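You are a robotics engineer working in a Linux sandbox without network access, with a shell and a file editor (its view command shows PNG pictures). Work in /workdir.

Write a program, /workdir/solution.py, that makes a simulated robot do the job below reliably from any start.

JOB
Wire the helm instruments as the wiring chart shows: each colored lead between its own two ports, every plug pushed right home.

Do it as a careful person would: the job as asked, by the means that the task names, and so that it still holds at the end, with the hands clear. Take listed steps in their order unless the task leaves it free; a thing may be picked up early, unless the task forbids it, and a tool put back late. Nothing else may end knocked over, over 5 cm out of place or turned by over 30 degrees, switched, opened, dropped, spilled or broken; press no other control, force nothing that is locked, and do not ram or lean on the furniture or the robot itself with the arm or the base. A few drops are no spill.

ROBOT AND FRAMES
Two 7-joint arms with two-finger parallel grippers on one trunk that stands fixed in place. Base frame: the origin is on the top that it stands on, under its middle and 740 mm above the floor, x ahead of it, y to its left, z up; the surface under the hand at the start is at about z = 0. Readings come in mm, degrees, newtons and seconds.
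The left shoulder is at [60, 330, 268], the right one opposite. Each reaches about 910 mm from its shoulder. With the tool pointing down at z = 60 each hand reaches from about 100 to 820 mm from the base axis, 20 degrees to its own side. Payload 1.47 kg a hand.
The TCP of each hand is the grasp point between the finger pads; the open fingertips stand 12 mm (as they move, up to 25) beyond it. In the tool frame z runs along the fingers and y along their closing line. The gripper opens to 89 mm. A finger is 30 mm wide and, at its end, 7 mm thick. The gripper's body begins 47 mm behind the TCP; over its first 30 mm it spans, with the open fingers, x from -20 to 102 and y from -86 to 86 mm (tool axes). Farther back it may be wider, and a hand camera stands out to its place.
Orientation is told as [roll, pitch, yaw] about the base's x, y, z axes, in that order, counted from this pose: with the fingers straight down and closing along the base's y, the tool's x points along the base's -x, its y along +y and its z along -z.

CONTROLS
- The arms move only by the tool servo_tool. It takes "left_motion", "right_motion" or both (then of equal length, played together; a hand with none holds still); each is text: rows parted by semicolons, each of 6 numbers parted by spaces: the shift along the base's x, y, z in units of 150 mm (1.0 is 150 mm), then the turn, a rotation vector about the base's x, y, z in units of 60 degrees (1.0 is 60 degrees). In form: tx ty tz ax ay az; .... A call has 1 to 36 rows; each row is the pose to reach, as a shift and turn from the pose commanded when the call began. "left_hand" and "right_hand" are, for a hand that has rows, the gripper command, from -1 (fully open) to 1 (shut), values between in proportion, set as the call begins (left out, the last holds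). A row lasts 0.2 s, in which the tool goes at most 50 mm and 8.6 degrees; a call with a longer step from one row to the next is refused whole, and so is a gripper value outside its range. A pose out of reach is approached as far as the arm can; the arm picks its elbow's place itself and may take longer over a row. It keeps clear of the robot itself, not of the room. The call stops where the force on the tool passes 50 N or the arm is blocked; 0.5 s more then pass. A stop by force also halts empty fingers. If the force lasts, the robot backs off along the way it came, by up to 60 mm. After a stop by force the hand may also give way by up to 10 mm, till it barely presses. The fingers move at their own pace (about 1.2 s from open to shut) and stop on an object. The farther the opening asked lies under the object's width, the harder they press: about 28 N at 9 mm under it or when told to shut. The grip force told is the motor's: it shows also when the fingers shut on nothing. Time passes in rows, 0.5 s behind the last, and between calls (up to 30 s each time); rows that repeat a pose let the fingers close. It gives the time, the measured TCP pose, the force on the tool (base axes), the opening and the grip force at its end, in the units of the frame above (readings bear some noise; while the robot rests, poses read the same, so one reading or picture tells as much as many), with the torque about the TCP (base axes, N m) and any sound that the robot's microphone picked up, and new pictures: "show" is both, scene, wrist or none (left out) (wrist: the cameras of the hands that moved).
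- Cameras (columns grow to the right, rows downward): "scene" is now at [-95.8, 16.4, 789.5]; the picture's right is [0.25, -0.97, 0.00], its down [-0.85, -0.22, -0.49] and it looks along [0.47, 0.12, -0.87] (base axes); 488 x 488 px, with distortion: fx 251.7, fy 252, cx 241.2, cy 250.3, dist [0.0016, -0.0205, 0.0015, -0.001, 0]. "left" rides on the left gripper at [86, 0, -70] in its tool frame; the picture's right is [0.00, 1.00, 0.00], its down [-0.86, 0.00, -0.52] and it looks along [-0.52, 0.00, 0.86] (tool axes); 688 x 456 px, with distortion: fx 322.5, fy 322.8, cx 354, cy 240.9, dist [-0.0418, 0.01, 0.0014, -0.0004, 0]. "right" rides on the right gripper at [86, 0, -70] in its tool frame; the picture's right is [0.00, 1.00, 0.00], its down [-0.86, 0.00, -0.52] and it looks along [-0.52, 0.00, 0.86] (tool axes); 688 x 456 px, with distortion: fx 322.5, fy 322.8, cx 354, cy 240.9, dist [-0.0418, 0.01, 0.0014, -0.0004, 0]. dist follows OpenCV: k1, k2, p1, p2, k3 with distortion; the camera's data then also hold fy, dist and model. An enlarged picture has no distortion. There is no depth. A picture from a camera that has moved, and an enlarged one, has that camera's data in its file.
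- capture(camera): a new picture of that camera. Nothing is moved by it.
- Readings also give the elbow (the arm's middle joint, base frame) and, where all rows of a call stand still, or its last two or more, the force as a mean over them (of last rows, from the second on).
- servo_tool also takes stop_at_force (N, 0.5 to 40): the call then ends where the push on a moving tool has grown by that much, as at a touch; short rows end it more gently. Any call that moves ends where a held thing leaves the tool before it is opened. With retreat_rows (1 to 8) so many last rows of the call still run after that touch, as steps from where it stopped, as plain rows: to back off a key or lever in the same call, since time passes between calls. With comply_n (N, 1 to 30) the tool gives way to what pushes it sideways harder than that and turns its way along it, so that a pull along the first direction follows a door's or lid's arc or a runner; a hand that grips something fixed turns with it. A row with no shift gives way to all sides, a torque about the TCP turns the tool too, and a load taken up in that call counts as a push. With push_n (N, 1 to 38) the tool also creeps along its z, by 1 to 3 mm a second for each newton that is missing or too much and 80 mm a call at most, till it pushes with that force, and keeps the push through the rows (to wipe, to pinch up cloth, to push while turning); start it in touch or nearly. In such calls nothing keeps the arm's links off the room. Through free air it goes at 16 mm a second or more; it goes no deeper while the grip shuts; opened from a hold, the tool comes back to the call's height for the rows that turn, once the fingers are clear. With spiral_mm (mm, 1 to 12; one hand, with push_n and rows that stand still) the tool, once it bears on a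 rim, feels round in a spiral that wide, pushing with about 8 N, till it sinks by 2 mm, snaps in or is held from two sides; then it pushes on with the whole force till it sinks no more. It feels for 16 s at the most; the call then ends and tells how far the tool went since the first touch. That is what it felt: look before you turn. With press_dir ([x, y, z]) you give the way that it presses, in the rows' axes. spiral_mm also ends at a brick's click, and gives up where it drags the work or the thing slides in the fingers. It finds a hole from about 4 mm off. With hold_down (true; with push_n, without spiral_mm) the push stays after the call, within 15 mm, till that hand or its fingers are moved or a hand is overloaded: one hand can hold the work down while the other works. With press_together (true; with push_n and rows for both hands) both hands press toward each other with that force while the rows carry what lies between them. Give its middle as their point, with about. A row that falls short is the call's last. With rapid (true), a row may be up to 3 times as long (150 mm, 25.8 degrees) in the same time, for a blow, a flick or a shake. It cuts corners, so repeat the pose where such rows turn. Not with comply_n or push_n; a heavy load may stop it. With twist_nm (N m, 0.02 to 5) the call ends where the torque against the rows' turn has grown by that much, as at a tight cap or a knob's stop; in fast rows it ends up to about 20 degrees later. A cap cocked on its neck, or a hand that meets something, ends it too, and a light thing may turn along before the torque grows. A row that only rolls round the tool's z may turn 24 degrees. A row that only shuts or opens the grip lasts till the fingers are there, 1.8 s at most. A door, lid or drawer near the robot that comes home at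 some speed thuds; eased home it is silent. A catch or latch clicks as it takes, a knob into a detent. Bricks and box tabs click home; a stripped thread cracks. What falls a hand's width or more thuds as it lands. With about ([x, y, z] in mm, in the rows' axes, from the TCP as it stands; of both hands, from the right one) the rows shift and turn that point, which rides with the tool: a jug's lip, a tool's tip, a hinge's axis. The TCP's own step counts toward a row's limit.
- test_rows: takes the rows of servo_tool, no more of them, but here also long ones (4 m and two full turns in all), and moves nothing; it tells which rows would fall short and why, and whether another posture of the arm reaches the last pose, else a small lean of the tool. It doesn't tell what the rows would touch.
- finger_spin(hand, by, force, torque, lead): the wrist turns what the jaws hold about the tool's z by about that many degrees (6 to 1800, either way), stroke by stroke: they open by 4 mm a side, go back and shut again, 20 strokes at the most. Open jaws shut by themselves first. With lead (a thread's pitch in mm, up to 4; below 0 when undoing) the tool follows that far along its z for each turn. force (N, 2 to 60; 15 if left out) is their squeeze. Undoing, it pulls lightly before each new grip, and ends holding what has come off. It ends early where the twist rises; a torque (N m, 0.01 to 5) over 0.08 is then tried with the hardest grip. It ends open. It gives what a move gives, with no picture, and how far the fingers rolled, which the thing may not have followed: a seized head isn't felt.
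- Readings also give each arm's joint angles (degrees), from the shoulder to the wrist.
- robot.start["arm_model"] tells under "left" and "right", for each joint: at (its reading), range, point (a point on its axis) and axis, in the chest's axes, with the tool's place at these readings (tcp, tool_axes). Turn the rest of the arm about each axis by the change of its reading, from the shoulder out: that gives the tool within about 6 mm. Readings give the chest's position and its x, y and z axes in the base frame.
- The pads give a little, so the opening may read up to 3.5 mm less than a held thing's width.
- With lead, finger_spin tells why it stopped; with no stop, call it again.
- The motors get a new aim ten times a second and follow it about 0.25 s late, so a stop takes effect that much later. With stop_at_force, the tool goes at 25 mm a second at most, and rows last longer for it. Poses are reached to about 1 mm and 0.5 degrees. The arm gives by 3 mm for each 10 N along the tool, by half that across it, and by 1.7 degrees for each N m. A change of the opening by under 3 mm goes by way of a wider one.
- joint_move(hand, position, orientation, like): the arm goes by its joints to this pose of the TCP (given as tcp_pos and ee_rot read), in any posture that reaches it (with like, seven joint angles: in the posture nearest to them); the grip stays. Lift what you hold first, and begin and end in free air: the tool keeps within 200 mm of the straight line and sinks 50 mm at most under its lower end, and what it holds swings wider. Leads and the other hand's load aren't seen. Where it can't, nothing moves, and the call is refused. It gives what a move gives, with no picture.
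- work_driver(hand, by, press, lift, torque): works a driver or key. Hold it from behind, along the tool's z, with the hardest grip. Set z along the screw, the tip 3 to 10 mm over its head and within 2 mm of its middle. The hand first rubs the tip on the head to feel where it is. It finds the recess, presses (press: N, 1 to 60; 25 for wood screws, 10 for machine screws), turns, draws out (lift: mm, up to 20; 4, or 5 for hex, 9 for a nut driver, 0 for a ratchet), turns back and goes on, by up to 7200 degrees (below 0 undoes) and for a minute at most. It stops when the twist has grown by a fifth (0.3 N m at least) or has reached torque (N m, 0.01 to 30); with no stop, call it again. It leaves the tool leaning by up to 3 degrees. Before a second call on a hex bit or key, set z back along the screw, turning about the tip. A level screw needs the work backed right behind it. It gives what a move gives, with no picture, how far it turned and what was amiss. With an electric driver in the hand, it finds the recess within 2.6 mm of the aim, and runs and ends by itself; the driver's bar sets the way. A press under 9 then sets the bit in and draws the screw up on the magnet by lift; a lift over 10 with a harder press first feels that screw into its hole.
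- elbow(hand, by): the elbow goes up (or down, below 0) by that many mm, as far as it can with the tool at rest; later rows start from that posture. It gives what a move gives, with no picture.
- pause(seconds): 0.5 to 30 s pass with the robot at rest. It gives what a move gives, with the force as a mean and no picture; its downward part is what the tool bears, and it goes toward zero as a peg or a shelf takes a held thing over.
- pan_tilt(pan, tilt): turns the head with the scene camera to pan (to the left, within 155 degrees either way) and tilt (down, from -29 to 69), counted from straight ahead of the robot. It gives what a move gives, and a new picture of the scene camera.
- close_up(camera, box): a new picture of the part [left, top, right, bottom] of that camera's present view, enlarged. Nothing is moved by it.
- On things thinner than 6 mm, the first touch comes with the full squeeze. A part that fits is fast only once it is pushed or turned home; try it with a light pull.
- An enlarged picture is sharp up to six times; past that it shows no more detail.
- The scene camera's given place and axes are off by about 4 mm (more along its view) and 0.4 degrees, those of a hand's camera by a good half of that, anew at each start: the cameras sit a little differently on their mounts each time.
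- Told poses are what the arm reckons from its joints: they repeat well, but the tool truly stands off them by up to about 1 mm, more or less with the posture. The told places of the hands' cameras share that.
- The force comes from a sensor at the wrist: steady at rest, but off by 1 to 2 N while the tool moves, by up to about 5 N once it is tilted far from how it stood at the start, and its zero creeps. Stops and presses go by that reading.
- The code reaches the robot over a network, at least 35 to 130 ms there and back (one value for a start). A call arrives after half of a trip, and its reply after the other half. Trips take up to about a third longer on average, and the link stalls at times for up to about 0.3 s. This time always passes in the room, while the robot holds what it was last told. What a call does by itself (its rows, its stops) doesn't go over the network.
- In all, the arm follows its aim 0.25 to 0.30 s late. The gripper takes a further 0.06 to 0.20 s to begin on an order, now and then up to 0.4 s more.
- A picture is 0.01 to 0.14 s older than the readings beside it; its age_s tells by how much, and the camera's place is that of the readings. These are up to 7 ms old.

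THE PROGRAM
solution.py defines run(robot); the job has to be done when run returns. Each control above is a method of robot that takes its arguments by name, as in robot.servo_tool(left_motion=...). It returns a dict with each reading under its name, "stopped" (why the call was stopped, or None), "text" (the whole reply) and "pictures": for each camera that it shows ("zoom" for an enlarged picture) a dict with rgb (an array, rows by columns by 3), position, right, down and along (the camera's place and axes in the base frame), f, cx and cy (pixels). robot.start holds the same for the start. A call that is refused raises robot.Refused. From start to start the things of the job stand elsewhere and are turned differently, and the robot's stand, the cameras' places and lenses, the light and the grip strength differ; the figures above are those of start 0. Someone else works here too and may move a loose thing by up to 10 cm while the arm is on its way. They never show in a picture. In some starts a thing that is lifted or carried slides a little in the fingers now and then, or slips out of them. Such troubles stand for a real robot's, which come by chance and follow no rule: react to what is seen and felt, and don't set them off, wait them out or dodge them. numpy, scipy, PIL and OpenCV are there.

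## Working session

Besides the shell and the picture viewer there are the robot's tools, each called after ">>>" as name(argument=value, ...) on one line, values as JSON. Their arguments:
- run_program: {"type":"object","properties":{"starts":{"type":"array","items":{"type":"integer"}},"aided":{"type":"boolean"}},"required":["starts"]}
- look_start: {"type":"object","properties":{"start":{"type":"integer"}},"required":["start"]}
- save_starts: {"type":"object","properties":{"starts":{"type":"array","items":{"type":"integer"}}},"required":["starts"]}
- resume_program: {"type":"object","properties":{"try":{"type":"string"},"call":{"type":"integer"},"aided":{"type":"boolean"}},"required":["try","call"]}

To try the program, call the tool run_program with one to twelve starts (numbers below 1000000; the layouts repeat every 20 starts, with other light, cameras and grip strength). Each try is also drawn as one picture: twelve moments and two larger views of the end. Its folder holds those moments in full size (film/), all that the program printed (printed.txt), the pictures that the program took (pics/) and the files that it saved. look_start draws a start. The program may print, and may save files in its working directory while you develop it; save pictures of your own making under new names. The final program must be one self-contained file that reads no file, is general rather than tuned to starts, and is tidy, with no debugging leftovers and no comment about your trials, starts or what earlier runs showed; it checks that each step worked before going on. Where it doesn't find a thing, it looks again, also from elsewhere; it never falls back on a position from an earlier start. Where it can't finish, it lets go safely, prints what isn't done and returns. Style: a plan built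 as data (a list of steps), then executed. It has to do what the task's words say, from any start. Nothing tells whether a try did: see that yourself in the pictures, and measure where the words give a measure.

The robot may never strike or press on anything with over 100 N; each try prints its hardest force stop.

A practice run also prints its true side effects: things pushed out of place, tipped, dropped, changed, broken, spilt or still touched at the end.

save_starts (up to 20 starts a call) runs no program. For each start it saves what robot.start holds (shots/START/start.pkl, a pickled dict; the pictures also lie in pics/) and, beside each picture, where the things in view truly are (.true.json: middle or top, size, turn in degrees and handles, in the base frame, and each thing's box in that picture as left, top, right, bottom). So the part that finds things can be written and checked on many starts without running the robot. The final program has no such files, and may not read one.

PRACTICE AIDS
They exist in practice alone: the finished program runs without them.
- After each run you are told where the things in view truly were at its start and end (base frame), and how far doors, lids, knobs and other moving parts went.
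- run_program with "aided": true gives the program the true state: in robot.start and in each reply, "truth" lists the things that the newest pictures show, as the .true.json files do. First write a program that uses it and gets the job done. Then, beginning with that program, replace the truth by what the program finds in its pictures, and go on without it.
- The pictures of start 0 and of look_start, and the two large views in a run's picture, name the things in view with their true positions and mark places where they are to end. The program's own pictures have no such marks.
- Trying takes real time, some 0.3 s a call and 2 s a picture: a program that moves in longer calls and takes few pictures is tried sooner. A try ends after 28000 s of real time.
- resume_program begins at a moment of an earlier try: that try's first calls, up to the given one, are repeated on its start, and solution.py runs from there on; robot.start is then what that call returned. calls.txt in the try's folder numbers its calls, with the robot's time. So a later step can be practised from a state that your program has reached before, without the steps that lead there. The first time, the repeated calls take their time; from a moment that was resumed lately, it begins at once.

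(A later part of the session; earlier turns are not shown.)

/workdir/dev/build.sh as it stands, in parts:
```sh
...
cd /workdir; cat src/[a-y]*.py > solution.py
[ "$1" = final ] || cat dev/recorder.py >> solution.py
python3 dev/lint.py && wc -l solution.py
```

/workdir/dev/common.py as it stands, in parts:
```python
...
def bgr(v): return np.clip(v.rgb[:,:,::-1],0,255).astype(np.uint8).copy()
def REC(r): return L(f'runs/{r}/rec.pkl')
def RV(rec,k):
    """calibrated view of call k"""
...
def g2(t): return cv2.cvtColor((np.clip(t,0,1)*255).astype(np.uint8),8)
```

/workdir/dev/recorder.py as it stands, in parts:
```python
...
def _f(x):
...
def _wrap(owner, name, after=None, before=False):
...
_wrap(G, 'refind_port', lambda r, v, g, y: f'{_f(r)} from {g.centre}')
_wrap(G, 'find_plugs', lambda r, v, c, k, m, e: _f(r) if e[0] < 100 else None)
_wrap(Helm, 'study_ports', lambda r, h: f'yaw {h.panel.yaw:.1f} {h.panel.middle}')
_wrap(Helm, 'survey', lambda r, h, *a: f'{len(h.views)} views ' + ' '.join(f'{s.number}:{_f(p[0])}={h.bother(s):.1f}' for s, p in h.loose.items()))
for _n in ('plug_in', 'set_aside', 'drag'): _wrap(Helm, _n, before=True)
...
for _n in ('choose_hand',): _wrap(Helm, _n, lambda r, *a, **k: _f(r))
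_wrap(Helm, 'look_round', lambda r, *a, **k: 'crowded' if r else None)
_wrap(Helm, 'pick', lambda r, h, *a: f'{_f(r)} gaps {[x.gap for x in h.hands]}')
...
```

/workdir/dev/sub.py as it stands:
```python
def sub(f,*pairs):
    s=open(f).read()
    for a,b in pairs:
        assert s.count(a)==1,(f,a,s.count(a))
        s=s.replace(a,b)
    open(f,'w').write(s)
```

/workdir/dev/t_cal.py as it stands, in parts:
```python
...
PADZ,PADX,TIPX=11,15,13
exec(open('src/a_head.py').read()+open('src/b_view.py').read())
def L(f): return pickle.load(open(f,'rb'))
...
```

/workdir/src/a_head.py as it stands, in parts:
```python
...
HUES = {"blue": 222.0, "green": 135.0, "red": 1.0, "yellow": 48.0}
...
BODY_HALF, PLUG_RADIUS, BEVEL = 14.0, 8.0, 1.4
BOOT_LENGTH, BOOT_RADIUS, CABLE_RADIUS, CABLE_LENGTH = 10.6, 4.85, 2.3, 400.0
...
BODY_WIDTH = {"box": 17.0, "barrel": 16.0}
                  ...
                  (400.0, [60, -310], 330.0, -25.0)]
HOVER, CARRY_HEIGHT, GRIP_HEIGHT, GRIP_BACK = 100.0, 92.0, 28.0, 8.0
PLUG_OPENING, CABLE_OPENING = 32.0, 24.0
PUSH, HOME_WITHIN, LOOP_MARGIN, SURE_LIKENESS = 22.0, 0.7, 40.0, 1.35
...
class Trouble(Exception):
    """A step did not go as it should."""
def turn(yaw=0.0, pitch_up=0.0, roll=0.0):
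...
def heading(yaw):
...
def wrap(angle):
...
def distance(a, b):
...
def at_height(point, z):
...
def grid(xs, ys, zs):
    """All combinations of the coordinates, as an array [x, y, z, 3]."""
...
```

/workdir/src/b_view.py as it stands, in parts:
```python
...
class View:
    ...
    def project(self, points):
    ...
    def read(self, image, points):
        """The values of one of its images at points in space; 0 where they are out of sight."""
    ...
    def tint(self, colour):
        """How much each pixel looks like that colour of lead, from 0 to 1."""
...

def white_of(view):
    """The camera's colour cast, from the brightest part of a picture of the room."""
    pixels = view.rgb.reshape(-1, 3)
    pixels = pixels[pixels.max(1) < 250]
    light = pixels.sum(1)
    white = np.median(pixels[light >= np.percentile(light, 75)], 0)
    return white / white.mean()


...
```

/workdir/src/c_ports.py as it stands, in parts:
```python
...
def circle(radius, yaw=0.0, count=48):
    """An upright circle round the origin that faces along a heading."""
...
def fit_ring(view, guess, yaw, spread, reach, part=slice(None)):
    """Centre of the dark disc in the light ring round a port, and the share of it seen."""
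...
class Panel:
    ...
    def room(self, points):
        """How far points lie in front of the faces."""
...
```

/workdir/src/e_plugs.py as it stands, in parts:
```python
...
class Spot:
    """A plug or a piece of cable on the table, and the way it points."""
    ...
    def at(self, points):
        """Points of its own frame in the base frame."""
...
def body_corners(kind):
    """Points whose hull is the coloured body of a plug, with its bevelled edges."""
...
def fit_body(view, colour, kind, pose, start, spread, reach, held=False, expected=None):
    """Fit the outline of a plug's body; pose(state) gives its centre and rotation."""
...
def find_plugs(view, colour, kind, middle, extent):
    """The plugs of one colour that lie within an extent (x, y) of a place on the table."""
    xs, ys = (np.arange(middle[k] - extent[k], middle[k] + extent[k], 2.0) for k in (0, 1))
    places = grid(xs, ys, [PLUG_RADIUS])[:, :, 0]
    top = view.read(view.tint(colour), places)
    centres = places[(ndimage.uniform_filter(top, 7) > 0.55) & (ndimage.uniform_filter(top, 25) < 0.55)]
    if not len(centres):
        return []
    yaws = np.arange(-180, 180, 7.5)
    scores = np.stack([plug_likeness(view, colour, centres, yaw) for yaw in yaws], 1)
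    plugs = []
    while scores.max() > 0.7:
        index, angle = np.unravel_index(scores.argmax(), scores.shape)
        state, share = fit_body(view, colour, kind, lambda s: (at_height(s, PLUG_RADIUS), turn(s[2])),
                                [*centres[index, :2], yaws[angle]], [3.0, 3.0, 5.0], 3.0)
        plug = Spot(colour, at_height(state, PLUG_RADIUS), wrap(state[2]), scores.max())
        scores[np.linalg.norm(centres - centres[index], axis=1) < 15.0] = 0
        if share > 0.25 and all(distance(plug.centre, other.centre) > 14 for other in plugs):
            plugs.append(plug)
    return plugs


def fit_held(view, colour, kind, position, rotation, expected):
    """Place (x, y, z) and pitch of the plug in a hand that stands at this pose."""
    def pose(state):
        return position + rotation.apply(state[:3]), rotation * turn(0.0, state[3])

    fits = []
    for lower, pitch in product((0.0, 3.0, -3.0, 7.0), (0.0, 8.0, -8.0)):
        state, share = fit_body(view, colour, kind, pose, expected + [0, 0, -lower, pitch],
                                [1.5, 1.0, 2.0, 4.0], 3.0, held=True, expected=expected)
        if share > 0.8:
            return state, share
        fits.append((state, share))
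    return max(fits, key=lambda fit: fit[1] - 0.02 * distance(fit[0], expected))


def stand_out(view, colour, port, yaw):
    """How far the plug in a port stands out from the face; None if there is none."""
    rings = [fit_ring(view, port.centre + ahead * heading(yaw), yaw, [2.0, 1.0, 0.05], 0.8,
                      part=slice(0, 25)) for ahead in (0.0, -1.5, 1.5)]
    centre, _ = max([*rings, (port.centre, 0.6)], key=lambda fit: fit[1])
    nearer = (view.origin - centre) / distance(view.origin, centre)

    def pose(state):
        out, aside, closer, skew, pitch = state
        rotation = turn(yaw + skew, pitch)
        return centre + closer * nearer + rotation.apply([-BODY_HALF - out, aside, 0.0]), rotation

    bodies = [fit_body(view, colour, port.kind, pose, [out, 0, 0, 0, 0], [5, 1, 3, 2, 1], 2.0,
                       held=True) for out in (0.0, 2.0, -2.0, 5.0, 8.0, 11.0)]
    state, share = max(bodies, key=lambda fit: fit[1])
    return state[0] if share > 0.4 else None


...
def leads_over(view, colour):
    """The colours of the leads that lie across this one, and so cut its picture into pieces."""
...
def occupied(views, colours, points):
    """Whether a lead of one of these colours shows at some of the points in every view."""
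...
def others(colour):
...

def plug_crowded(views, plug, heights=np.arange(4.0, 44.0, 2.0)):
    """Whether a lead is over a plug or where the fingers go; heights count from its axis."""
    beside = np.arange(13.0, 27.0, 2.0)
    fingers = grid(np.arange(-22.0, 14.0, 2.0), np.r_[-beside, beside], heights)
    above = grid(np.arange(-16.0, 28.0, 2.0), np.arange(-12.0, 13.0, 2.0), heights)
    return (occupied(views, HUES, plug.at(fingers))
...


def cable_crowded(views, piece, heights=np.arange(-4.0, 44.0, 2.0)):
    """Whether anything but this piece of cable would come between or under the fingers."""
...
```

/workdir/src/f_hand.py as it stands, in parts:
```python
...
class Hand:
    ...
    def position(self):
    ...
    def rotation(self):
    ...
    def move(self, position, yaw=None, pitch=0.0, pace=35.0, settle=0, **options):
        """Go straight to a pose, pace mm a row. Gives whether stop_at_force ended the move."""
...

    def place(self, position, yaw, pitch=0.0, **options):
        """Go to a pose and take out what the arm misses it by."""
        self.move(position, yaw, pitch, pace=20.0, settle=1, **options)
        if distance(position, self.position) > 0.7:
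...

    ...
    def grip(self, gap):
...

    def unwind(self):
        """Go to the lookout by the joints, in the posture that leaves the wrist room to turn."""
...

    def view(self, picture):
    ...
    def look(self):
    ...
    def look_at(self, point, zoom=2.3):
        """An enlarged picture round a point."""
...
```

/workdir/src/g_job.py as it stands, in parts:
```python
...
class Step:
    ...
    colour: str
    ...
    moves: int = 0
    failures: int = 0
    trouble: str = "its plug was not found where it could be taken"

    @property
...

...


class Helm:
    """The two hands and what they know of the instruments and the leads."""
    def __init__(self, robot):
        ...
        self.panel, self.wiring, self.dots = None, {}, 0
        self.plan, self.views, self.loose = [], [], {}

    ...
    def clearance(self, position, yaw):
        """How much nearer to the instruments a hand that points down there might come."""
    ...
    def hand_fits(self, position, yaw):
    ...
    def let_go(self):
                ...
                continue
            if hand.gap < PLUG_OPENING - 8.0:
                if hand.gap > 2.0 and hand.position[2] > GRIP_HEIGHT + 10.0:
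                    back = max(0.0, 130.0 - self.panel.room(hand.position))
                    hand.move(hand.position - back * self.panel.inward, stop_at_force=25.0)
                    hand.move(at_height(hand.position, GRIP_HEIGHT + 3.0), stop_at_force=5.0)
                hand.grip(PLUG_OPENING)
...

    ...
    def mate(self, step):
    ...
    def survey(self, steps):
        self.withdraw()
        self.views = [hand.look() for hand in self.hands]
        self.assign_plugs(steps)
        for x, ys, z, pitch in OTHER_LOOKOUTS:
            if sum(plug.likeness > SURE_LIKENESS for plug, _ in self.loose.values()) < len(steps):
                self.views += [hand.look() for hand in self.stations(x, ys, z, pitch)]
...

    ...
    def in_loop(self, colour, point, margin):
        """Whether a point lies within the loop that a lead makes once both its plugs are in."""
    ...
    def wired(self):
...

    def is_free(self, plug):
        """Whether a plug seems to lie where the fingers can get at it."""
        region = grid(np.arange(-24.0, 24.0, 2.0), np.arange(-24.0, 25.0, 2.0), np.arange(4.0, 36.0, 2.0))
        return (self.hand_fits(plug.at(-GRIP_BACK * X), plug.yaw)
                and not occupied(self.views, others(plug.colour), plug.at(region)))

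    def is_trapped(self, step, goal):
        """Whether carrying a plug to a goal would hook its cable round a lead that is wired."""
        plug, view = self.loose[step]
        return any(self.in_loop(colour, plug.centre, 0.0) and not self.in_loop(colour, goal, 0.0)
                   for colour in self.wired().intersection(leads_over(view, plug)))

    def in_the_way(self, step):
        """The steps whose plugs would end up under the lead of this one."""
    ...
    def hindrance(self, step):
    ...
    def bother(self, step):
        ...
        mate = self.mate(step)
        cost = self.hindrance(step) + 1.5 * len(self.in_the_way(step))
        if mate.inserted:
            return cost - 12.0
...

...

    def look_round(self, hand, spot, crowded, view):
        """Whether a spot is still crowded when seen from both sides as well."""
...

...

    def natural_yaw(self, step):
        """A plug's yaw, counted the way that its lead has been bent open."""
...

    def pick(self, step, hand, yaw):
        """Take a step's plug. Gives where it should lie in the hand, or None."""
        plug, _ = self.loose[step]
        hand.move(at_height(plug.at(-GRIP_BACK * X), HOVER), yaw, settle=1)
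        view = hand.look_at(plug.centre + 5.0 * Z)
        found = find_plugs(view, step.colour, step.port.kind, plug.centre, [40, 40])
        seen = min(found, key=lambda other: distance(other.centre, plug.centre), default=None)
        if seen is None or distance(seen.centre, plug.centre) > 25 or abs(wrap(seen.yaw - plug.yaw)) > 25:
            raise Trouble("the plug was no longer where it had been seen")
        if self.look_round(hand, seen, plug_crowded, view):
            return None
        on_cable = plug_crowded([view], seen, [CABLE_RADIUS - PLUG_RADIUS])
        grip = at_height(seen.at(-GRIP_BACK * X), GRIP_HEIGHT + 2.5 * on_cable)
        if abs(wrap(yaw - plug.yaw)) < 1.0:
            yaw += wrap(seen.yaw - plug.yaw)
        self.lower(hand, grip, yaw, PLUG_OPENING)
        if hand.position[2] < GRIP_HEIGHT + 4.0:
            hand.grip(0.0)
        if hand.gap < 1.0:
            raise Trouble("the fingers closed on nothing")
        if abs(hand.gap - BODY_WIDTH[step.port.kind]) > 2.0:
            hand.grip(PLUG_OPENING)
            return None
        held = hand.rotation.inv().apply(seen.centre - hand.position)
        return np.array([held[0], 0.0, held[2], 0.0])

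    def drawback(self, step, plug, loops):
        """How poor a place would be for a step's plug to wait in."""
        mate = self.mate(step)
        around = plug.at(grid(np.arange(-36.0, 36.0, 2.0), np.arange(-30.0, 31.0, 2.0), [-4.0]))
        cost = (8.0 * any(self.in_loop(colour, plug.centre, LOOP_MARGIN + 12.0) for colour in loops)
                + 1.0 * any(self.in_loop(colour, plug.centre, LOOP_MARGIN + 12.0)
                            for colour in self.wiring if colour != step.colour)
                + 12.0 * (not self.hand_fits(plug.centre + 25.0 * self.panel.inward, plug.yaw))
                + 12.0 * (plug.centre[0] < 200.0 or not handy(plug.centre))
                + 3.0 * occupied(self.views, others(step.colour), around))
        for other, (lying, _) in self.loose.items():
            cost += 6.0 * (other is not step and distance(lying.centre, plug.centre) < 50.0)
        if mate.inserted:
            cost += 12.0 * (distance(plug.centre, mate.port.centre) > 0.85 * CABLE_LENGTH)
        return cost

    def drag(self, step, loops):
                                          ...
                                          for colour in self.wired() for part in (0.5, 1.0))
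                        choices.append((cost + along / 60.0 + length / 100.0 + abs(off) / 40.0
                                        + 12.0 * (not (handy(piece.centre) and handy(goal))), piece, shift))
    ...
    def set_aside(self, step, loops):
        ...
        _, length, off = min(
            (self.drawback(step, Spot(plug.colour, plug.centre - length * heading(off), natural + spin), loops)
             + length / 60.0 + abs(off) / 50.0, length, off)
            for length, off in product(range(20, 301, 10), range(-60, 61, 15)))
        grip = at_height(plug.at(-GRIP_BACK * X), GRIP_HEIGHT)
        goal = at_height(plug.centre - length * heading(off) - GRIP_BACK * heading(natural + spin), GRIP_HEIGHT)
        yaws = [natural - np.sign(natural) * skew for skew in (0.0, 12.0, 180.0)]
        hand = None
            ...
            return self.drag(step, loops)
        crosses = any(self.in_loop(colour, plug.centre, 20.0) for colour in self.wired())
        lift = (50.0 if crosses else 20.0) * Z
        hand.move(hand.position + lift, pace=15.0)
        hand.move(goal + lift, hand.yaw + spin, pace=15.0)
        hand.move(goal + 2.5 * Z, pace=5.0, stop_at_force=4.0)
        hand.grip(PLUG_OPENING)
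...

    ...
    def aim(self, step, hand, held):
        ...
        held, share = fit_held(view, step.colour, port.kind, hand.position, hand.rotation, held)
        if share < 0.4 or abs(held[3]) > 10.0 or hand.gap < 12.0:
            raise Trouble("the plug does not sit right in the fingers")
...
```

View /workdir/tmp/m.png

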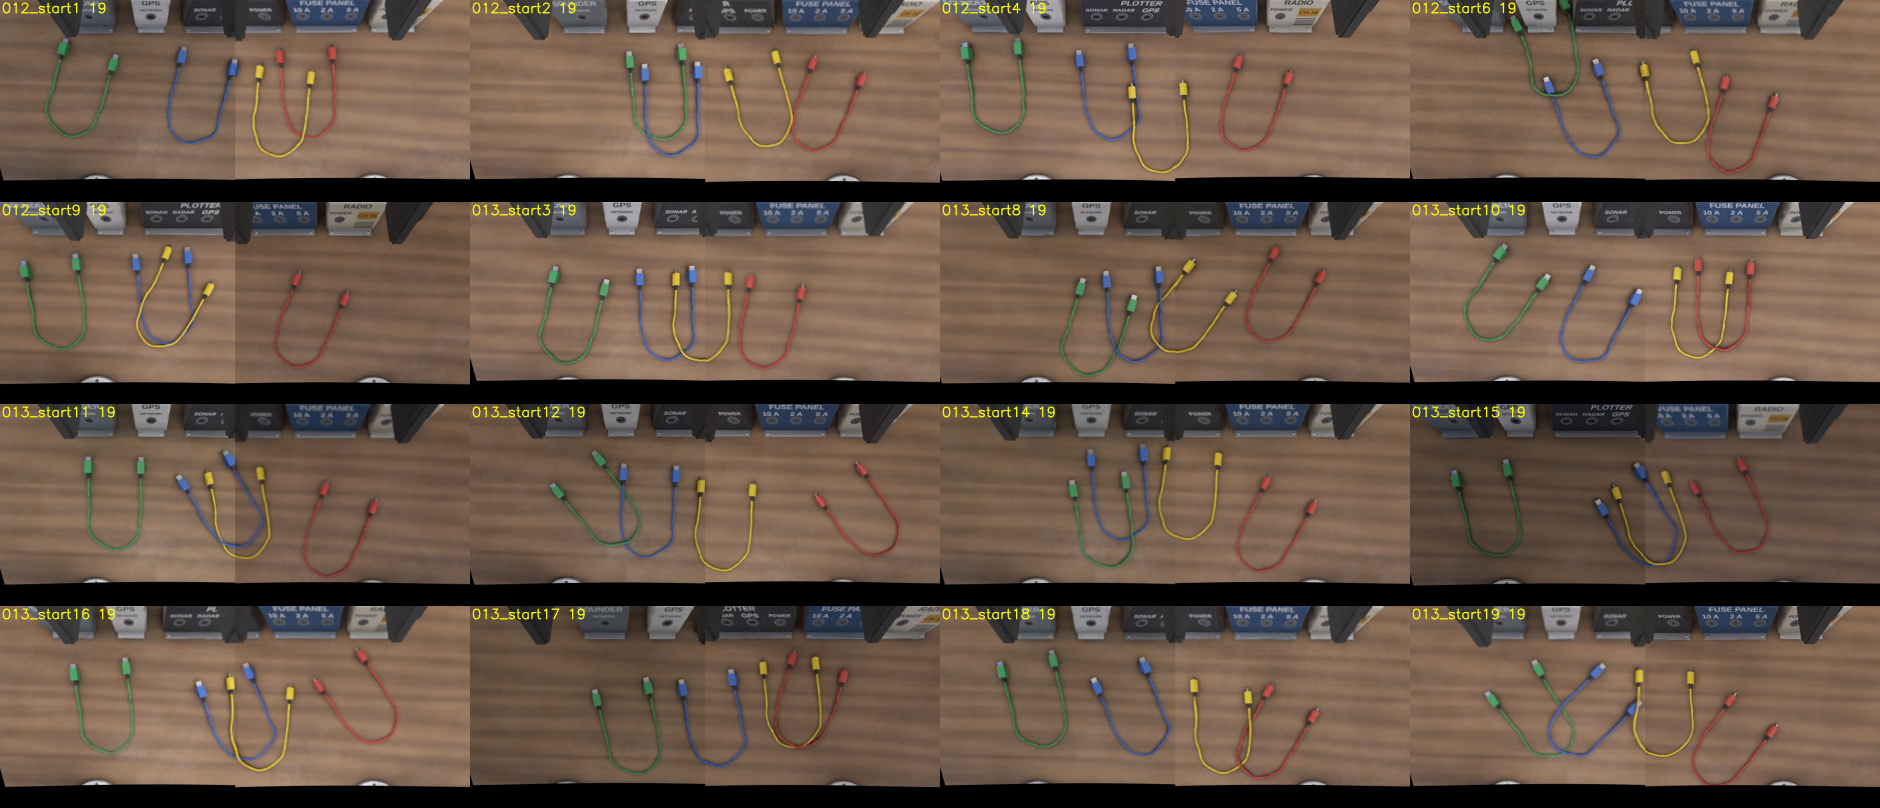

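```bash
cd /workdir && python3 - <<'E'
exec(open('dev/sub.py').read())
sub('src/e_plugs.py',
('''        state, share = fit_body(view, colour, kind, lambda s: (at_height(s, PLUG_RADIUS), turn(s[2])),
                                [*centres[index, :2], yaws[angle]], [3.0, 3.0, 5.0], 3.0)
''','''        state, _ = fit_body(view, colour, kind, lambda s: (at_height(s, PLUG_RADIUS), turn(s[2])),
                            [*centres[index, :2], yaws[angle]], [3.0, 3.0, 5.0], 3.0)
'''),
('if share > 0.25 and all(','if all('),
('''def fit_held(''','''def refind_plug(view, plug, kind):
    """A known plug in a close picture, also where it rests on a lead; None if it is not there."""
    near = [other for other in find_plugs(view, plug.colour, kind, plug.centre, [45, 45])
            if abs(wrap(other.yaw - plug.yaw)) < 25.0 and distance(other.centre, plug.centre) < 35.0]
    if not near:
        return None
    flat = min(near, key=lambda other: distance(other.centre, plug.centre))
    rising = (view.origin - flat.centre) / (view.origin - flat.centre)[2]

    def pose(state):
        return flat.centre + at_height(state, 0.0) + state[2] * rising, turn(*state[3:])

    state, share = best_fit(
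        fit_body(view, plug.colour, kind, pose, [0, 0, rise, flat.yaw, pitch], [3, 3, 4, 5, 6], 3.0,
                 held=True) for pitch, rise in product((0, 15, -15), (0, 10, 20, 32)))
    DBG.append((state,share))
    if share < 0.4:
        return None
    return flat if state[2] < 3.0 else Spot(plug.colour, pose(state)[0], state[3])


def fit_held('''),
('''    fits = []
    for lower, pitch in product((0.0, 3.0, -3.0, 7.0), (0.0, 8.0, -8.0)):
        state, share = fit_body(view, colour, kind, pose, expected + [0, 0, -lower, pitch],
                                [1.5, 1.0, 2.0, 4.0], 3.0, held=True, expected=expected)
        if share > 0.8:
            return state, share
        fits.append((state, share))
    return max(fits, key=lambda fit: fit[1] - 0.02 * distance(fit[0], expected))
''','''    return best_fit(
        fit_body(view, colour, kind, pose, expected + [0, 0, -lower, pitch], [1.5, 1.0, 2.0, 4.0], 3.0,
                 held=True, expected=expected + [0, 0, 0, pitch])
        for pitch, lower in product((0, 9, -9, 18, -18, 28), (0, 3, -3, 7)))
'''),
('''    bodies = [fit_body(view, colour, port.kind, pose, [out, 0, 0, 0, 0], [5, 1, 3, 2, 1], 2.0,
                       held=True) for out in (0.0, 2.0, -2.0, 5.0, 8.0, 11.0)]
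    state, share = max(bodies, key=lambda fit: fit[1])
''','''    state, share = best_fit(
        fit_body(view, colour, port.kind, pose, [out, 0, 0, 0, 0], [5, 1, 3, 2, 1], 2.0, held=True)
        for out in (0, 2, -2, 5, 8, 11))
'''),
('''    rings = [fit_ring(view, port.centre + ahead * heading(yaw), yaw, [2.0, 1.0, 0.05], 0.8,
                      part=slice(0, 25)) for ahead in (0.0, -1.5, 1.5)]
    centre, _ = max([*rings, (port.centre, 0.6)], key=lambda fit: fit[1])
''','''    centre, share = best_fit(
        fit_ring(view, port.centre + ahead * heading(yaw), yaw, [2, 1, 0.05], 0.8, part=slice(25))
        for ahead in (0.0, -1.5, 1.5))
    if share < 0.6:
        centre = port.centre
'''))
sub('src/b_view.py',('def white_of(','''def best_fit(fits):
    """The best of some fits that come in order of likelihood; a nearly perfect one ends the search."""
    best = None, -1.0
    for fit in fits:
        if fit[1] > best[1] + 0.05:
            best = fit
        if best[1] > 0.85:
            break
    return best


def white_of('''))
E
cat > dev/t_pick.py <<'E'
exec(open('dev/common.py').read())
import re
K=dict(blue='box',green='box',red='barrel',yellow='barrel');DBG=[];A=[]
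for d in sorted(sum([glob.glob(f'runs/{a}*') for a in sys.argv[1:]],[])):
    rec=REC(d[5:])
    for l in open(d+'/log.txt'):
        w=l.split();k=int(w[0])
        if w[2]=='survey': S={m[0]:list(map(float,m[1:])) for m in re.findall(r'(\d):\w\((-?\d+),(-?\d+)/(-?\d+)',l)}
        if w[2] in('plug_in','set_aside'): col,n=re.search(r'<(\D+)(\d)',l).groups()
        if w[2] in('find_plugs','refind_plug'):
            v=RV(rec,k);p=Spot(col,np.array([*S[n][:2],8.]),S[n][2]);DBG.clear();r=refind_plug(v,p,K[col])
            t=min((t for t in v.truth if t['name']==col+' plug'),key=lambda t:distance(t['centre'],p.centre),default=None)
            if t is None: print(d[5:],k,'no truth',r);continue
            c=t['centre']-2*(K[col]=='box')*heading(t['yaw']+90)
            e=None if r is None else np.r_[turn(-r.yaw).apply(r.centre-c),wrap(r.yaw-t['yaw']-90)]
            if r is None or r.centre[2]>8 or c[2]>9 or abs(e[:2]).max()>2.9 or (DBG and DBG[0][1]<.6): print(d[5:],k,col,c,t['tilt'],e,*(DBG[0] if DBG else []))
            elif DBG: A.append([*e,DBG[0][0][2],DBG[0][0][4],DBG[0][1]])
print(len(A),np.mean(A,0),np.std(A,0),np.min(A,0),np.max(A,0))
E
python3 dev/t_pick.py 012 013 | cut -c1-140 & python3 dev/t_rec.py 013 > tmp/o.txt; wait; cat tmp/o.txt | cut -c1-150
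```

```text
012_start9 116 yellow [211. -31.   8.] 90 [ 3.2 -0.1  0.  -0.5] [-0.  -0.4  1.5 84.5  0.9] 1.0
013_start11 183 blue [380.4 -86.1  20. ] 48 None
013_start11 192 blue [380.4 -86.1  20. ] 48 None
013_start11 207 blue [380.4 -86.1  20. ] 48 None
013_start11 222 blue [380.4 -86.1  20. ] 48 None
013_start11 231 blue [380.4 -86.1  20. ] 48 None
013_start11 246 blue [380.4 -86.1  20. ] 48 None
013_start16 143 yellow [ 332. -128.    8.] 90 [ 2.9  1.1  0.  -1.3] [ -0.5   0.3   1.3 -42.8   2.2] 0.88
013_start16 210 yellow [ 225. -129.    8.] 90 [-3.   1.1  7.5  0.1] [ -0.2   0.7   7.5 -73.9  -2.4] 0.9215686274509803
013_start16 232 yellow [382. 120.  29.] 90 [ 1.3  1.8 -0.4  0.3] [ 0.  -2.5 20.6 92.3  2.3] 0.9411764705882353
013_start16 241 yellow [382. 120.  29.] 90 [ 1.5  1.7 -0.4  0.5] [-0.  -2.4 20.6 92.5  2.2] 0.9411764705882353
013_start16 250 yellow [382. 120.  29.] 90 [ 1.6  2.  -0.3  0.4] [ 0.  -2.4 20.7 92.4  2.2] 0.9607843137254902
013_start16 259 yellow [382. 120.  29.] 90 [ 1.1  1.6 -0.1 -0.2] [ 1.  -2.2 20.9 91.8  2.2] 0.9215686274509803
013_start16 268 yellow [382. 120.  29.] 90 [ 1.4  1.6 -0.2 -0.2] [ 1.  -2.2 20.8 91.8  2.2] 0.9215686274509803
013_start16 277 yellow [382. 120.  29.] 90 [ 1.3  1.9 -0.3  0.4] [-0.1 -2.6 20.7 92.4  2.3] 0.9411764705882353
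013_start16 286 yellow [382. 120.  29.] 90 [ 1.1  1.9 -0.3 -0.2] [ 1.  -2.2 20.7 91.8  2.4] 0.9607843137254902
013_start17 250 red [ 367. -283.    9.] 86 [-2.5  1.1  6.5 -0.5] [-0.4  0.2  7.5  0.5 -5.2] 0.9038461538461539
013_start17 316 red [ 334. -294.    8.] 90 [ 3.  -0.1  0.   0.2] [-0.2 -0.4  2.  43.1  0.6] 0.9019607843137255
013_start17 346 red [ 320. -355.    8.] 89 None [ 0.2 -0.6  7.6 91.1  1.8] 0.38
013_start17 396 red [ 219. -472.    8.] 90 [ 1.3 -0.2  0.  -0.1] [  0.1  -0.1   1.7 120.7  -1.6] 0.45098039215686275
013_start8 169 blue [359.9 -66.   13. ] 91 [-2.   0.4  5.1  0. ] [ -1.8   1.2  10.1 -86.    0.7] 0.4727272727272727
243 [ 0.9  0.  -0.  -0.1  0.4  0.8  1. ] [0.9 0.7 0.2 0.5 1.4 0.7 0.1] [-2.  -2.  -1.  -2.1 -1.9 -4.4  0.7] [2.9 1.6 0.  0.9 2.9 1.9 1. ]
out 013_start11 312 yellow [9]
out 013_start11 314 yellow [9]
out 013_start11 324 yellow [9]
out 013_start11 326 yellow [9]
out 013_start11 416 blue [9]
out 013_start11 418 blue [9]
out 013_start17 441 red [1.54]
blue [0.25] [1.69] [-0.39] [9.]
green [-0.02] [0.09] [-0.26] [0.18]
red [-0.02] [0.29] [-0.36] [1.54]
yellow [0.6] [2.29] [-0.31] [9.]
ring [-0.4  -0.22  0.08  0.98] [1.27 0.74 0.09 0.05] [-4.3  -2.38 -0.18  0.81] [3.16 1.48 0.2  1.  ]
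blue [ 1.18 -0.2   0.82  0.75] [0.78 0.53 0.62 0.06] [-0.59 -1.11 -0.26  0.64] [2.41 1.1  2.33 0.84]
green [ 1.55 -0.25 -3.41  0.74] [ 0.92  1.01 12.49  0.09] [ -0.52  -1.32 -39.13   0.5 ] [3.6  2.53 2.36 0.84]
red [ 0.61 -0.02  1.11  0.85] [1.08 0.49 0.7  0.05] [-1.22 -1.03 -0.38  0.74] [2.09 0.79 2.69 0.91]
yellow [ 0.66 -0.05  1.07  0.87] [0.9  0.73 0.54 0.05] [-0.54 -1.76  0.14  0.74] [2.31 1.87 2.61 0.94]
```

```bash
cd /workdir && cat > tmp/t1.py <<'E'
exec(open('dev/common.py').read())
ims=[]
for r,k,c,kind in (('013_start19',190,'green','box'),('013_start12',90,'yellow','barrel')):
    v=RV(REC(r),k);im=bgr(v);p,R=v.pose;T=g2(v.tint(c))
    pose=lambda s:(p+R.apply(s[:3]),R*turn(0,s[3]))
    print(fit_held(v,c,kind,p,R,np.array([7.7,0,-20.2,0])))
    s0=np.array([6.,0.3,-24,26 if c=='green' else 18]);s,q=fit_body(v,c,kind,pose,s0,[1.5,1,2,4],3.0,held=True);print(s,q)
    a,Q=pose(s)
    for px in v.project(a+Q.apply(np.vstack([body_corners(kind),circle(2.3)-24.6*X,circle(4.85)[:24]-14*X]))): cv2.circle(T,tuple(px.round().astype(int)),1,(0,0,255),-1)
    ims+=[im[::-1,::-1][:,230:460].copy(),T[::-1,::-1][:,230:460].copy()]
cv2.imwrite('tmp/m.png',np.hstack(ims))
E
python3 tmp/t1.py; sed -i '/^def refind_plug/,/^def fit_held/s/held=True/held=False/' src/e_plugs.py;  python3 dev/t_pick.py 012 013 | cut -c1-140 | grep -v -E "start11|start16 2[4-9]"
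```

```text
(array([  8.1,  -0.8, -20.7, -12.4]), 0.5428571428571428)
[  7.3   0.  -23.4  23.7] 0.56
(array([  6.5,   0.3, -21.6,  19.2]), 0.88)
[  6.6   0.3 -21.8  19.1] 0.9
012_start9 116 yellow [211. -31.   8.] 90 [ 3.2 -0.1  0.  -0.5] [-0.  -0.4  1.1 84.4  1.7] 1.0
013_start16 143 yellow [ 332. -128.    8.] 90 [ 2.9  1.1  0.  -1.3] [ -0.5   0.4   2.8 -42.6   1.7] 1.0
013_start16 232 yellow [382. 120.  29.] 90 [ 4.   1.8 -3.8  0.3] [ 0.2 -2.2 17.2 92.3  3. ] 0.8860759493670886
013_start17 316 red [ 334. -294.    8.] 90 [ 3.  -0.1  0.   0.2] [-0.4 -0.3  1.4 44.4  1.9] 0.6455696202531646
013_start17 346 red [ 320. -355.    8.] 89 [ 4.  -0.8  5.6 -0.3] [ 0.1 -0.5  5.6 90.7  0.6] 0.9240506329113924
013_start17 396 red [ 219. -472.    8.] 90 [ 3.3 -0.3  4.9  0.1] [  0.2  -0.4   4.9 121.1   0.8] 0.9230769230769231
013_start8 169 blue [359.9 -66.   13. ] 91 [-11.9   0.6  27.8  -0.9] [ -1.5  -3.1  32.8 -86.9  -0.7] 0.48148148148148145
245 [ 0.9  0.  -0.  -0.1  0.4  0.4  1. ] [0.9 0.7 0.2 0.5 1.3 1.8 0. ] [-2.  -2.  -1.  -2.1 -3.  -1.7  0.9] [ 2.9  1.6  0.   0.9  3.  14.7  
```

View /workdir/tmp/m.png

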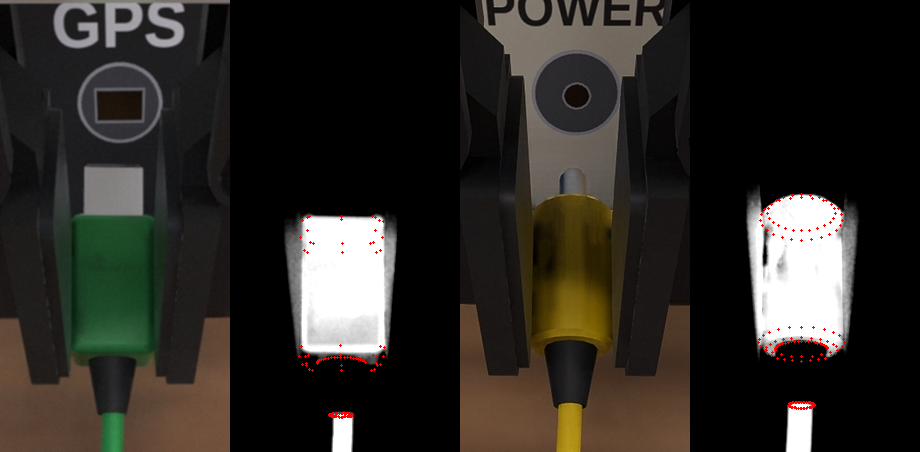

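```bash
cd /workdir && python3 - <<'E'
exec(open('dev/sub.py').read())
sub('src/e_plugs.py',
('''        fit_body(view, plug.colour, kind, pose, [0, 0, rise, flat.yaw, pitch], [3, 3, 4, 5, 6], 3.0,
                 held=False) for pitch, rise in product((0, 15, -15), (0, 10, 20, 32)))
    DBG.append((state,share))
    if share < 0.4:
        return None
    return flat if state[2] < 3.0 else Spot(plug.colour, pose(state)[0], state[3])
''','''        fit_body(view, plug.colour, kind, pose, [0, 0, rise, flat.yaw, pitch], [3, 3, 10, 5, 8], 3.0)
        for pitch, rise in product((0, 15, -15), (0, 10, 20, 32)))
    return Spot(plug.colour, pose(state)[0], state[3]) if share > 0.7 and state[2] > 6.0 else flat
'''),
('''        fit_body(view, colour, port.kind, pose, [out, 0, 0, 0, 0], [5, 1, 3, 2, 1], 2.0, held=True)
        for out in (0, 2, -2, 5, 8, 11))
    return state[0] if share > 0.4 else None
''','''        fit_body(view, colour, port.kind, pose, [out, 0, 0, skew, 0], [5, 1, 3, 2, 1], 2.0, held=True)
        for skew, out in product((0, 6, -6), (0, 2, -2, 5, 8, 11)))
    if share > 0.45:
        return state[0]

    # A plug that is there but cannot be measured counts as not home.
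    body = centre + turn(yaw).apply(grid(np.arange(-24, -10), [-2, 0, 2], [4]).reshape(-1, 3))
    return 2.0 * HOME_WITHIN if view.read(view.tint(colour), body).mean() > 0.6 else None
'''))
s=open('src/e_plugs.py').read()
a=s.index('def plug_crowded');b=s.index('def cable_crowded')
s=s[:a]+'''def plug_covered(views, plug):
    """Whether another lead passes over a plug."""
    above = grid(np.arange(-20, 26, 2), np.arange(-8, 9, 2), np.arange(6, 44, 2))
    return occupied(views, others(plug.colour), plug.at(above))


def plug_flanked(views, plug, heights):
    """Whether a lead runs where the fingers go; the heights count from the plug's axis."""
    beside = np.arange(13, 27, 2)
    return occupied(views, HUES, plug.at(grid(np.arange(-22, 10, 2), np.r_[-beside, beside], heights)))


'''+s[b:]
open('src/e_plugs.py','w').write(s)

sub('src/a_head.py',('PLUG_OPENING, CABLE_OPENING = 32.0, 24.0','WIDE_OPENING, NARROW_OPENING = 32.0, 24.0'))
s=open('src/g_job.py').read().replace('PLUG_OPENING - 8.0','NARROW_OPENING - 1.0').replace('PLUG_OPENING','WIDE_OPENING').replace('CABLE_OPENING','NARROW_OPENING')
a=s.index('    def look_round');b=s.index('    def natural_yaw')
s=s[:a]+'''    def is_covered(self, hand, plug, view):
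        """Whether a lead still seems to pass over a plug when it is seen from both sides as well."""
        views, hover = [view], hand.position
        for side in (1.0, -1.0):
            if plug_covered(views, plug):
                place = hover + turn(hand.yaw).apply([50.0, 45.0 * side, 75.0])
                place += min(self.clearance(place, hand.yaw), 0.0) * self.panel.inward
                hand.move(place, settle=1)
                views.append(hand.look_at(plug.centre + 20.0 * Z, 1.8))
        return plug_covered(views, plug)

'''+s[b:]
a=s.index('    def pick(');b=s.index('    def drawback')
s=s[:a]+'''    def pick(self, step, hand, yaw):
        """Take a step's plug and lift it a little. Gives where it lies in the hand, or None."""
        plug, _ = self.loose[step]
        hand.move(at_height(plug.at(-GRIP_BACK * X), HOVER), yaw, settle=1)
        view = hand.look_at(plug.centre + 5.0 * Z)
        seen = refind_plug(view, plug, step.port.kind)
        if seen is None and all(distance(plug.centre, place) > 15.0 for place in step.missed_at):
            step.missed_at += (plug.centre,)
            raise Trouble("the plug was no longer where it had been seen")
        if seen is None or self.is_covered(hand, seen, view):
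            return None

        skew = wrap(2.0 * (yaw - plug.yaw)) / 2.0
        yaw += wrap(seen.yaw - plug.yaw) * (abs(skew) < 1.0)
        tight = plug_flanked([view], seen, np.arange(-6, 36, 2)) and abs(skew) < 1.0
        on_cable = plug_flanked([view], seen, [CABLE_RADIUS - PLUG_RADIUS])
        height = max(GRIP_HEIGHT + 2.5 * on_cable, seen.centre[2] + 17.0)
        hand.lower(at_height(seen.at(-GRIP_BACK * X), height), yaw,
                   NARROW_OPENING if tight else WIDE_OPENING)
        if hand.position[2] < height + 3.0:
            hand.grip(0.0)
        if hand.gap < 1.0:
            raise Trouble("the fingers closed on nothing")
        if abs(hand.gap - BODY_WIDTH[step.port.kind]) < 2.0:
            held = hand.rotation.inv().apply(seen.centre - hand.position) * [1, 0, 1]
            hand.move(hand.position + LIFT * Z, pace=10.0, settle=1)
            if not (tight and self.is_hooked(step, hand, held)):
                return np.r_[held, 0.0]
            hand.move(hand.position - (LIFT - 2.0) * Z, pace=5.0, stop_at_force=4.0)
        hand.grip(WIDE_OPENING)
        return None

    @staticmethod
    def is_hooked(step, hand, held):
        """Whether another lead has come up with the plug in the fingers."""
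        top = held + grid(np.arange(-22, 13), np.arange(-5, 6), [2]).reshape(-1, 3)
        top = hand.position + hand.rotation.apply(top)
        return occupied([hand.look_at(top.mean(0))], others(step.colour), top[:len(top)])

'''+s[b:]
open('src/g_job.py','w').write(s)
sub('src/f_hand.py',('''    def unwind(''','''    def lower(self, position, yaw, gap):
        """Open to a gap over a place and go down to it. Gives whether it touched something."""
        self.place(position + 45.0 * Z, yaw, settle=3, gap=gap)
        return self.move(position, yaw, pace=5.0, stop_at_force=5.0)

    def unwind('''),
('''    def place(self, position, yaw, pitch=0.0, **options):''','''    def place(self, position, yaw, pitch=0.0, settle=1, **options):'''),
('pace=20.0, settle=1, **options)','pace=20.0, settle=settle, **options)'))
sub('src/g_job.py',
('''grid(np.arange(-22, 13), np.arange(-5, 6), [2])''','''grid(np.arange(-18, 13), np.arange(-4, 5), [4])'''),
('top[:len(top)]','top'),
('    failures: int = 0\n','    failures: int = 0\n    missed_at: tuple = ()\n'),
('self.lower(hand, grip, yaw, NARROW_OPENING)','hand.lower(grip, yaw, NARROW_OPENING)'),
('''            hand.move(grip + 30.0 * Z, panel.yaw, settle=3, gap=WIDE_OPENING)
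            if not hand.move(grip, panel.yaw, pace=5.0, stop_at_force=5.0):
''','''            if not hand.lower(grip, panel.yaw, WIDE_OPENING):
'''),
('self.plan, self.views, self.loose = [], [], {}','self.plan, self.views, self.loose, self.over = [], [], {}, {}'),
('''        self.views = [hand.look() for hand in self.hands]
''','''        self.views = [hand.look() for hand in self.hands]
        self.over = {colour: set.union(*(leads_over(view, colour) for view in self.views))
                     for colour in self.wiring}
'''),
('''                    back = max(0.0, 130.0 - self.panel.room(hand.position))
                    hand.move(hand.position - back * self.panel.inward, stop_at_force=25.0)
''','''                    hand.move(self.open_ground(hand.position), stop_at_force=10.0)
'''),
('''    def is_free(self, plug):
        """Whether a plug seems to lie where the fingers can get at it."""
        region = grid(np.arange(-24.0, 24.0, 2.0), np.arange(-24.0, 25.0, 2.0), np.arange(4.0, 36.0, 2.0))
        return (self.hand_fits(plug.at(-GRIP_BACK * X), plug.yaw)
                and not occupied(self.views, others(plug.colour), plug.at(region)))
''','''    def open_ground(self, point):
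        """The first place out from a point that is clear of the instruments and the wired leads."""
        while (self.panel.room(point) < 130.0
               or any(self.in_loop(colour, point, 30.0) for colour in self.wired())):
            point = point - 5.0 * self.panel.inward
        return point
'''),
('''        plug, view = self.loose[step]
        return any(self.in_loop(colour, plug.centre, 0.0) and not self.in_loop(colour, goal, 0.0)
                   for colour in self.wired().intersection(leads_over(view, plug)))
''','''        plug, _ = self.loose[step]
        return any(self.in_loop(colour, plug.centre, 0.0) and not self.in_loop(colour, goal, 0.0)
                   for colour in self.wired() & self.over[step.colour])
'''),
('''        plug, view = self.loose[step]
        return 2.0 * step.failures + 2.0 * (not self.is_free(plug)) + 1.5 * len(leads_over(view, plug))
''','''        plug, _ = self.loose[step]
        return (2.0 * step.failures + 2.0 * (not self.hand_fits(plug.at(-GRIP_BACK * X), plug.yaw))
                + 4.0 * plug_covered(self.views, plug)
                + 1.0 * plug_flanked(self.views, plug, np.arange(-6, 36, 2)))
'''),
('''        cost = self.hindrance(step) + 1.5 * len(self.in_the_way(step))
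''','''        cost = (self.hindrance(step) + 1.5 * len(self.in_the_way(step))
                + 24.0 * bool(self.over[step.colour] - self.wired()))
'''),
('''            cost += 12.0 * (distance(plug.centre, mate.port.centre) > 0.85 * CABLE_LENGTH)
''','''            apart = step.end * (plug.centre - mate.port.centre) @ self.panel.leftward
            cost += (12.0 * (distance(plug.centre, mate.port.centre) > 0.85 * CABLE_LENGTH)
                     + max(150.0 - apart, 0.0) / 25.0)
'''),
('''                        choices.append((cost + along''','''                        cost += 12.0 * (mate.inserted
                                        and distance(goal, mate.port.centre) > CABLE_LENGTH - along)
                        choices.append((cost + along'''),
('''        plug, view = self.loose[step]
        choices = []
''','''        (plug, view), mate = self.loose[step], self.mate(step)
        choices = []
'''),
('''            (self.drawback(step, Spot(plug.colour, plug.centre - length * heading(off), natural + spin), loops)
             + length / 60.0 + abs(off) / 50.0, length, off)
            for length, off in product(range(20, 301, 10), range(-60, 61, 15)))
''','''            (self.drawback(step, Spot(plug.colour, plug.centre - length * heading(off), natural + spin), loops)
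             + 4.0 * occupied(self.views, self.over[step.colour],
                              plug.centre - 4.0 * Z - np.outer(np.arange(0, length, 0.5), heading(off)))
             + length / 60.0 + abs(off) / 50.0, length, off)
            for length, off in product(range(20, 301, 10), range(-105, 106, 15)))
'''),
('''        lift = (50.0 if crosses else 20.0) * Z
        hand.move(hand.position + lift, pace=15.0)
        hand.move(goal + lift, hand.yaw + spin, pace=15.0)
''','''        if crosses:
            hand.move(at_height(hand.position, CARRY_HEIGHT - 12.0), pace=15.0)
        hand.move(at_height(goal, hand.position[2]), hand.yaw + spin, pace=15.0)
'''),
('''        crosses = any(self.in_loop(colour, plug.centre, 20.0) for colour in self.wired())
''','''        crosses = any(self.in_loop(colour, point, 20.0)
                      for colour in self.wired() for point in np.linspace(grip, goal, 5))
'''),
('if share < 0.4 or abs(held[3]) > 10.0','if share < 0.5 or abs(held[3]) > 10.0'),
)
sub('src/a_head.py',('HOVER, CARRY_HEIGHT, GRIP_HEIGHT, GRIP_BACK = 100.0, 92.0, 28.0, 8.0','HOVER, CARRY_HEIGHT, GRIP_HEIGHT, GRIP_BACK, LIFT = 100.0, 92.0, 28.0, 8.0, 20.0'))
sub('dev/recorder.py',("_wrap(G, 'find_plugs', lambda r, v, c, k, m, e: _f(r) if e[0] < 100 else None)","_wrap(G, 'refind_plug', lambda r, *a: f'{_f(r)} {r and r.centre[2]}')"),
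("_wrap(Helm, 'look_round', lambda r, *a, **k: 'crowded' if r else None)","_wrap(Helm, 'is_covered', lambda r, *a, **k: 'covered' if r else None)\n_wrap(Helm, 'is_hooked', lambda r, *a, **k: r); Helm.is_hooked = staticmethod(Helm.is_hooked)"),
("for s, p in h.loose.items()))","for s, p in h.loose.items()) + ' ' + ' '.join(f'{o[0]}/{c[0]}' for c in h.over for o in h.over[c] if c not in h.wired()))"))
E
dev/build.sh
```

```text
1310 solution.py
```

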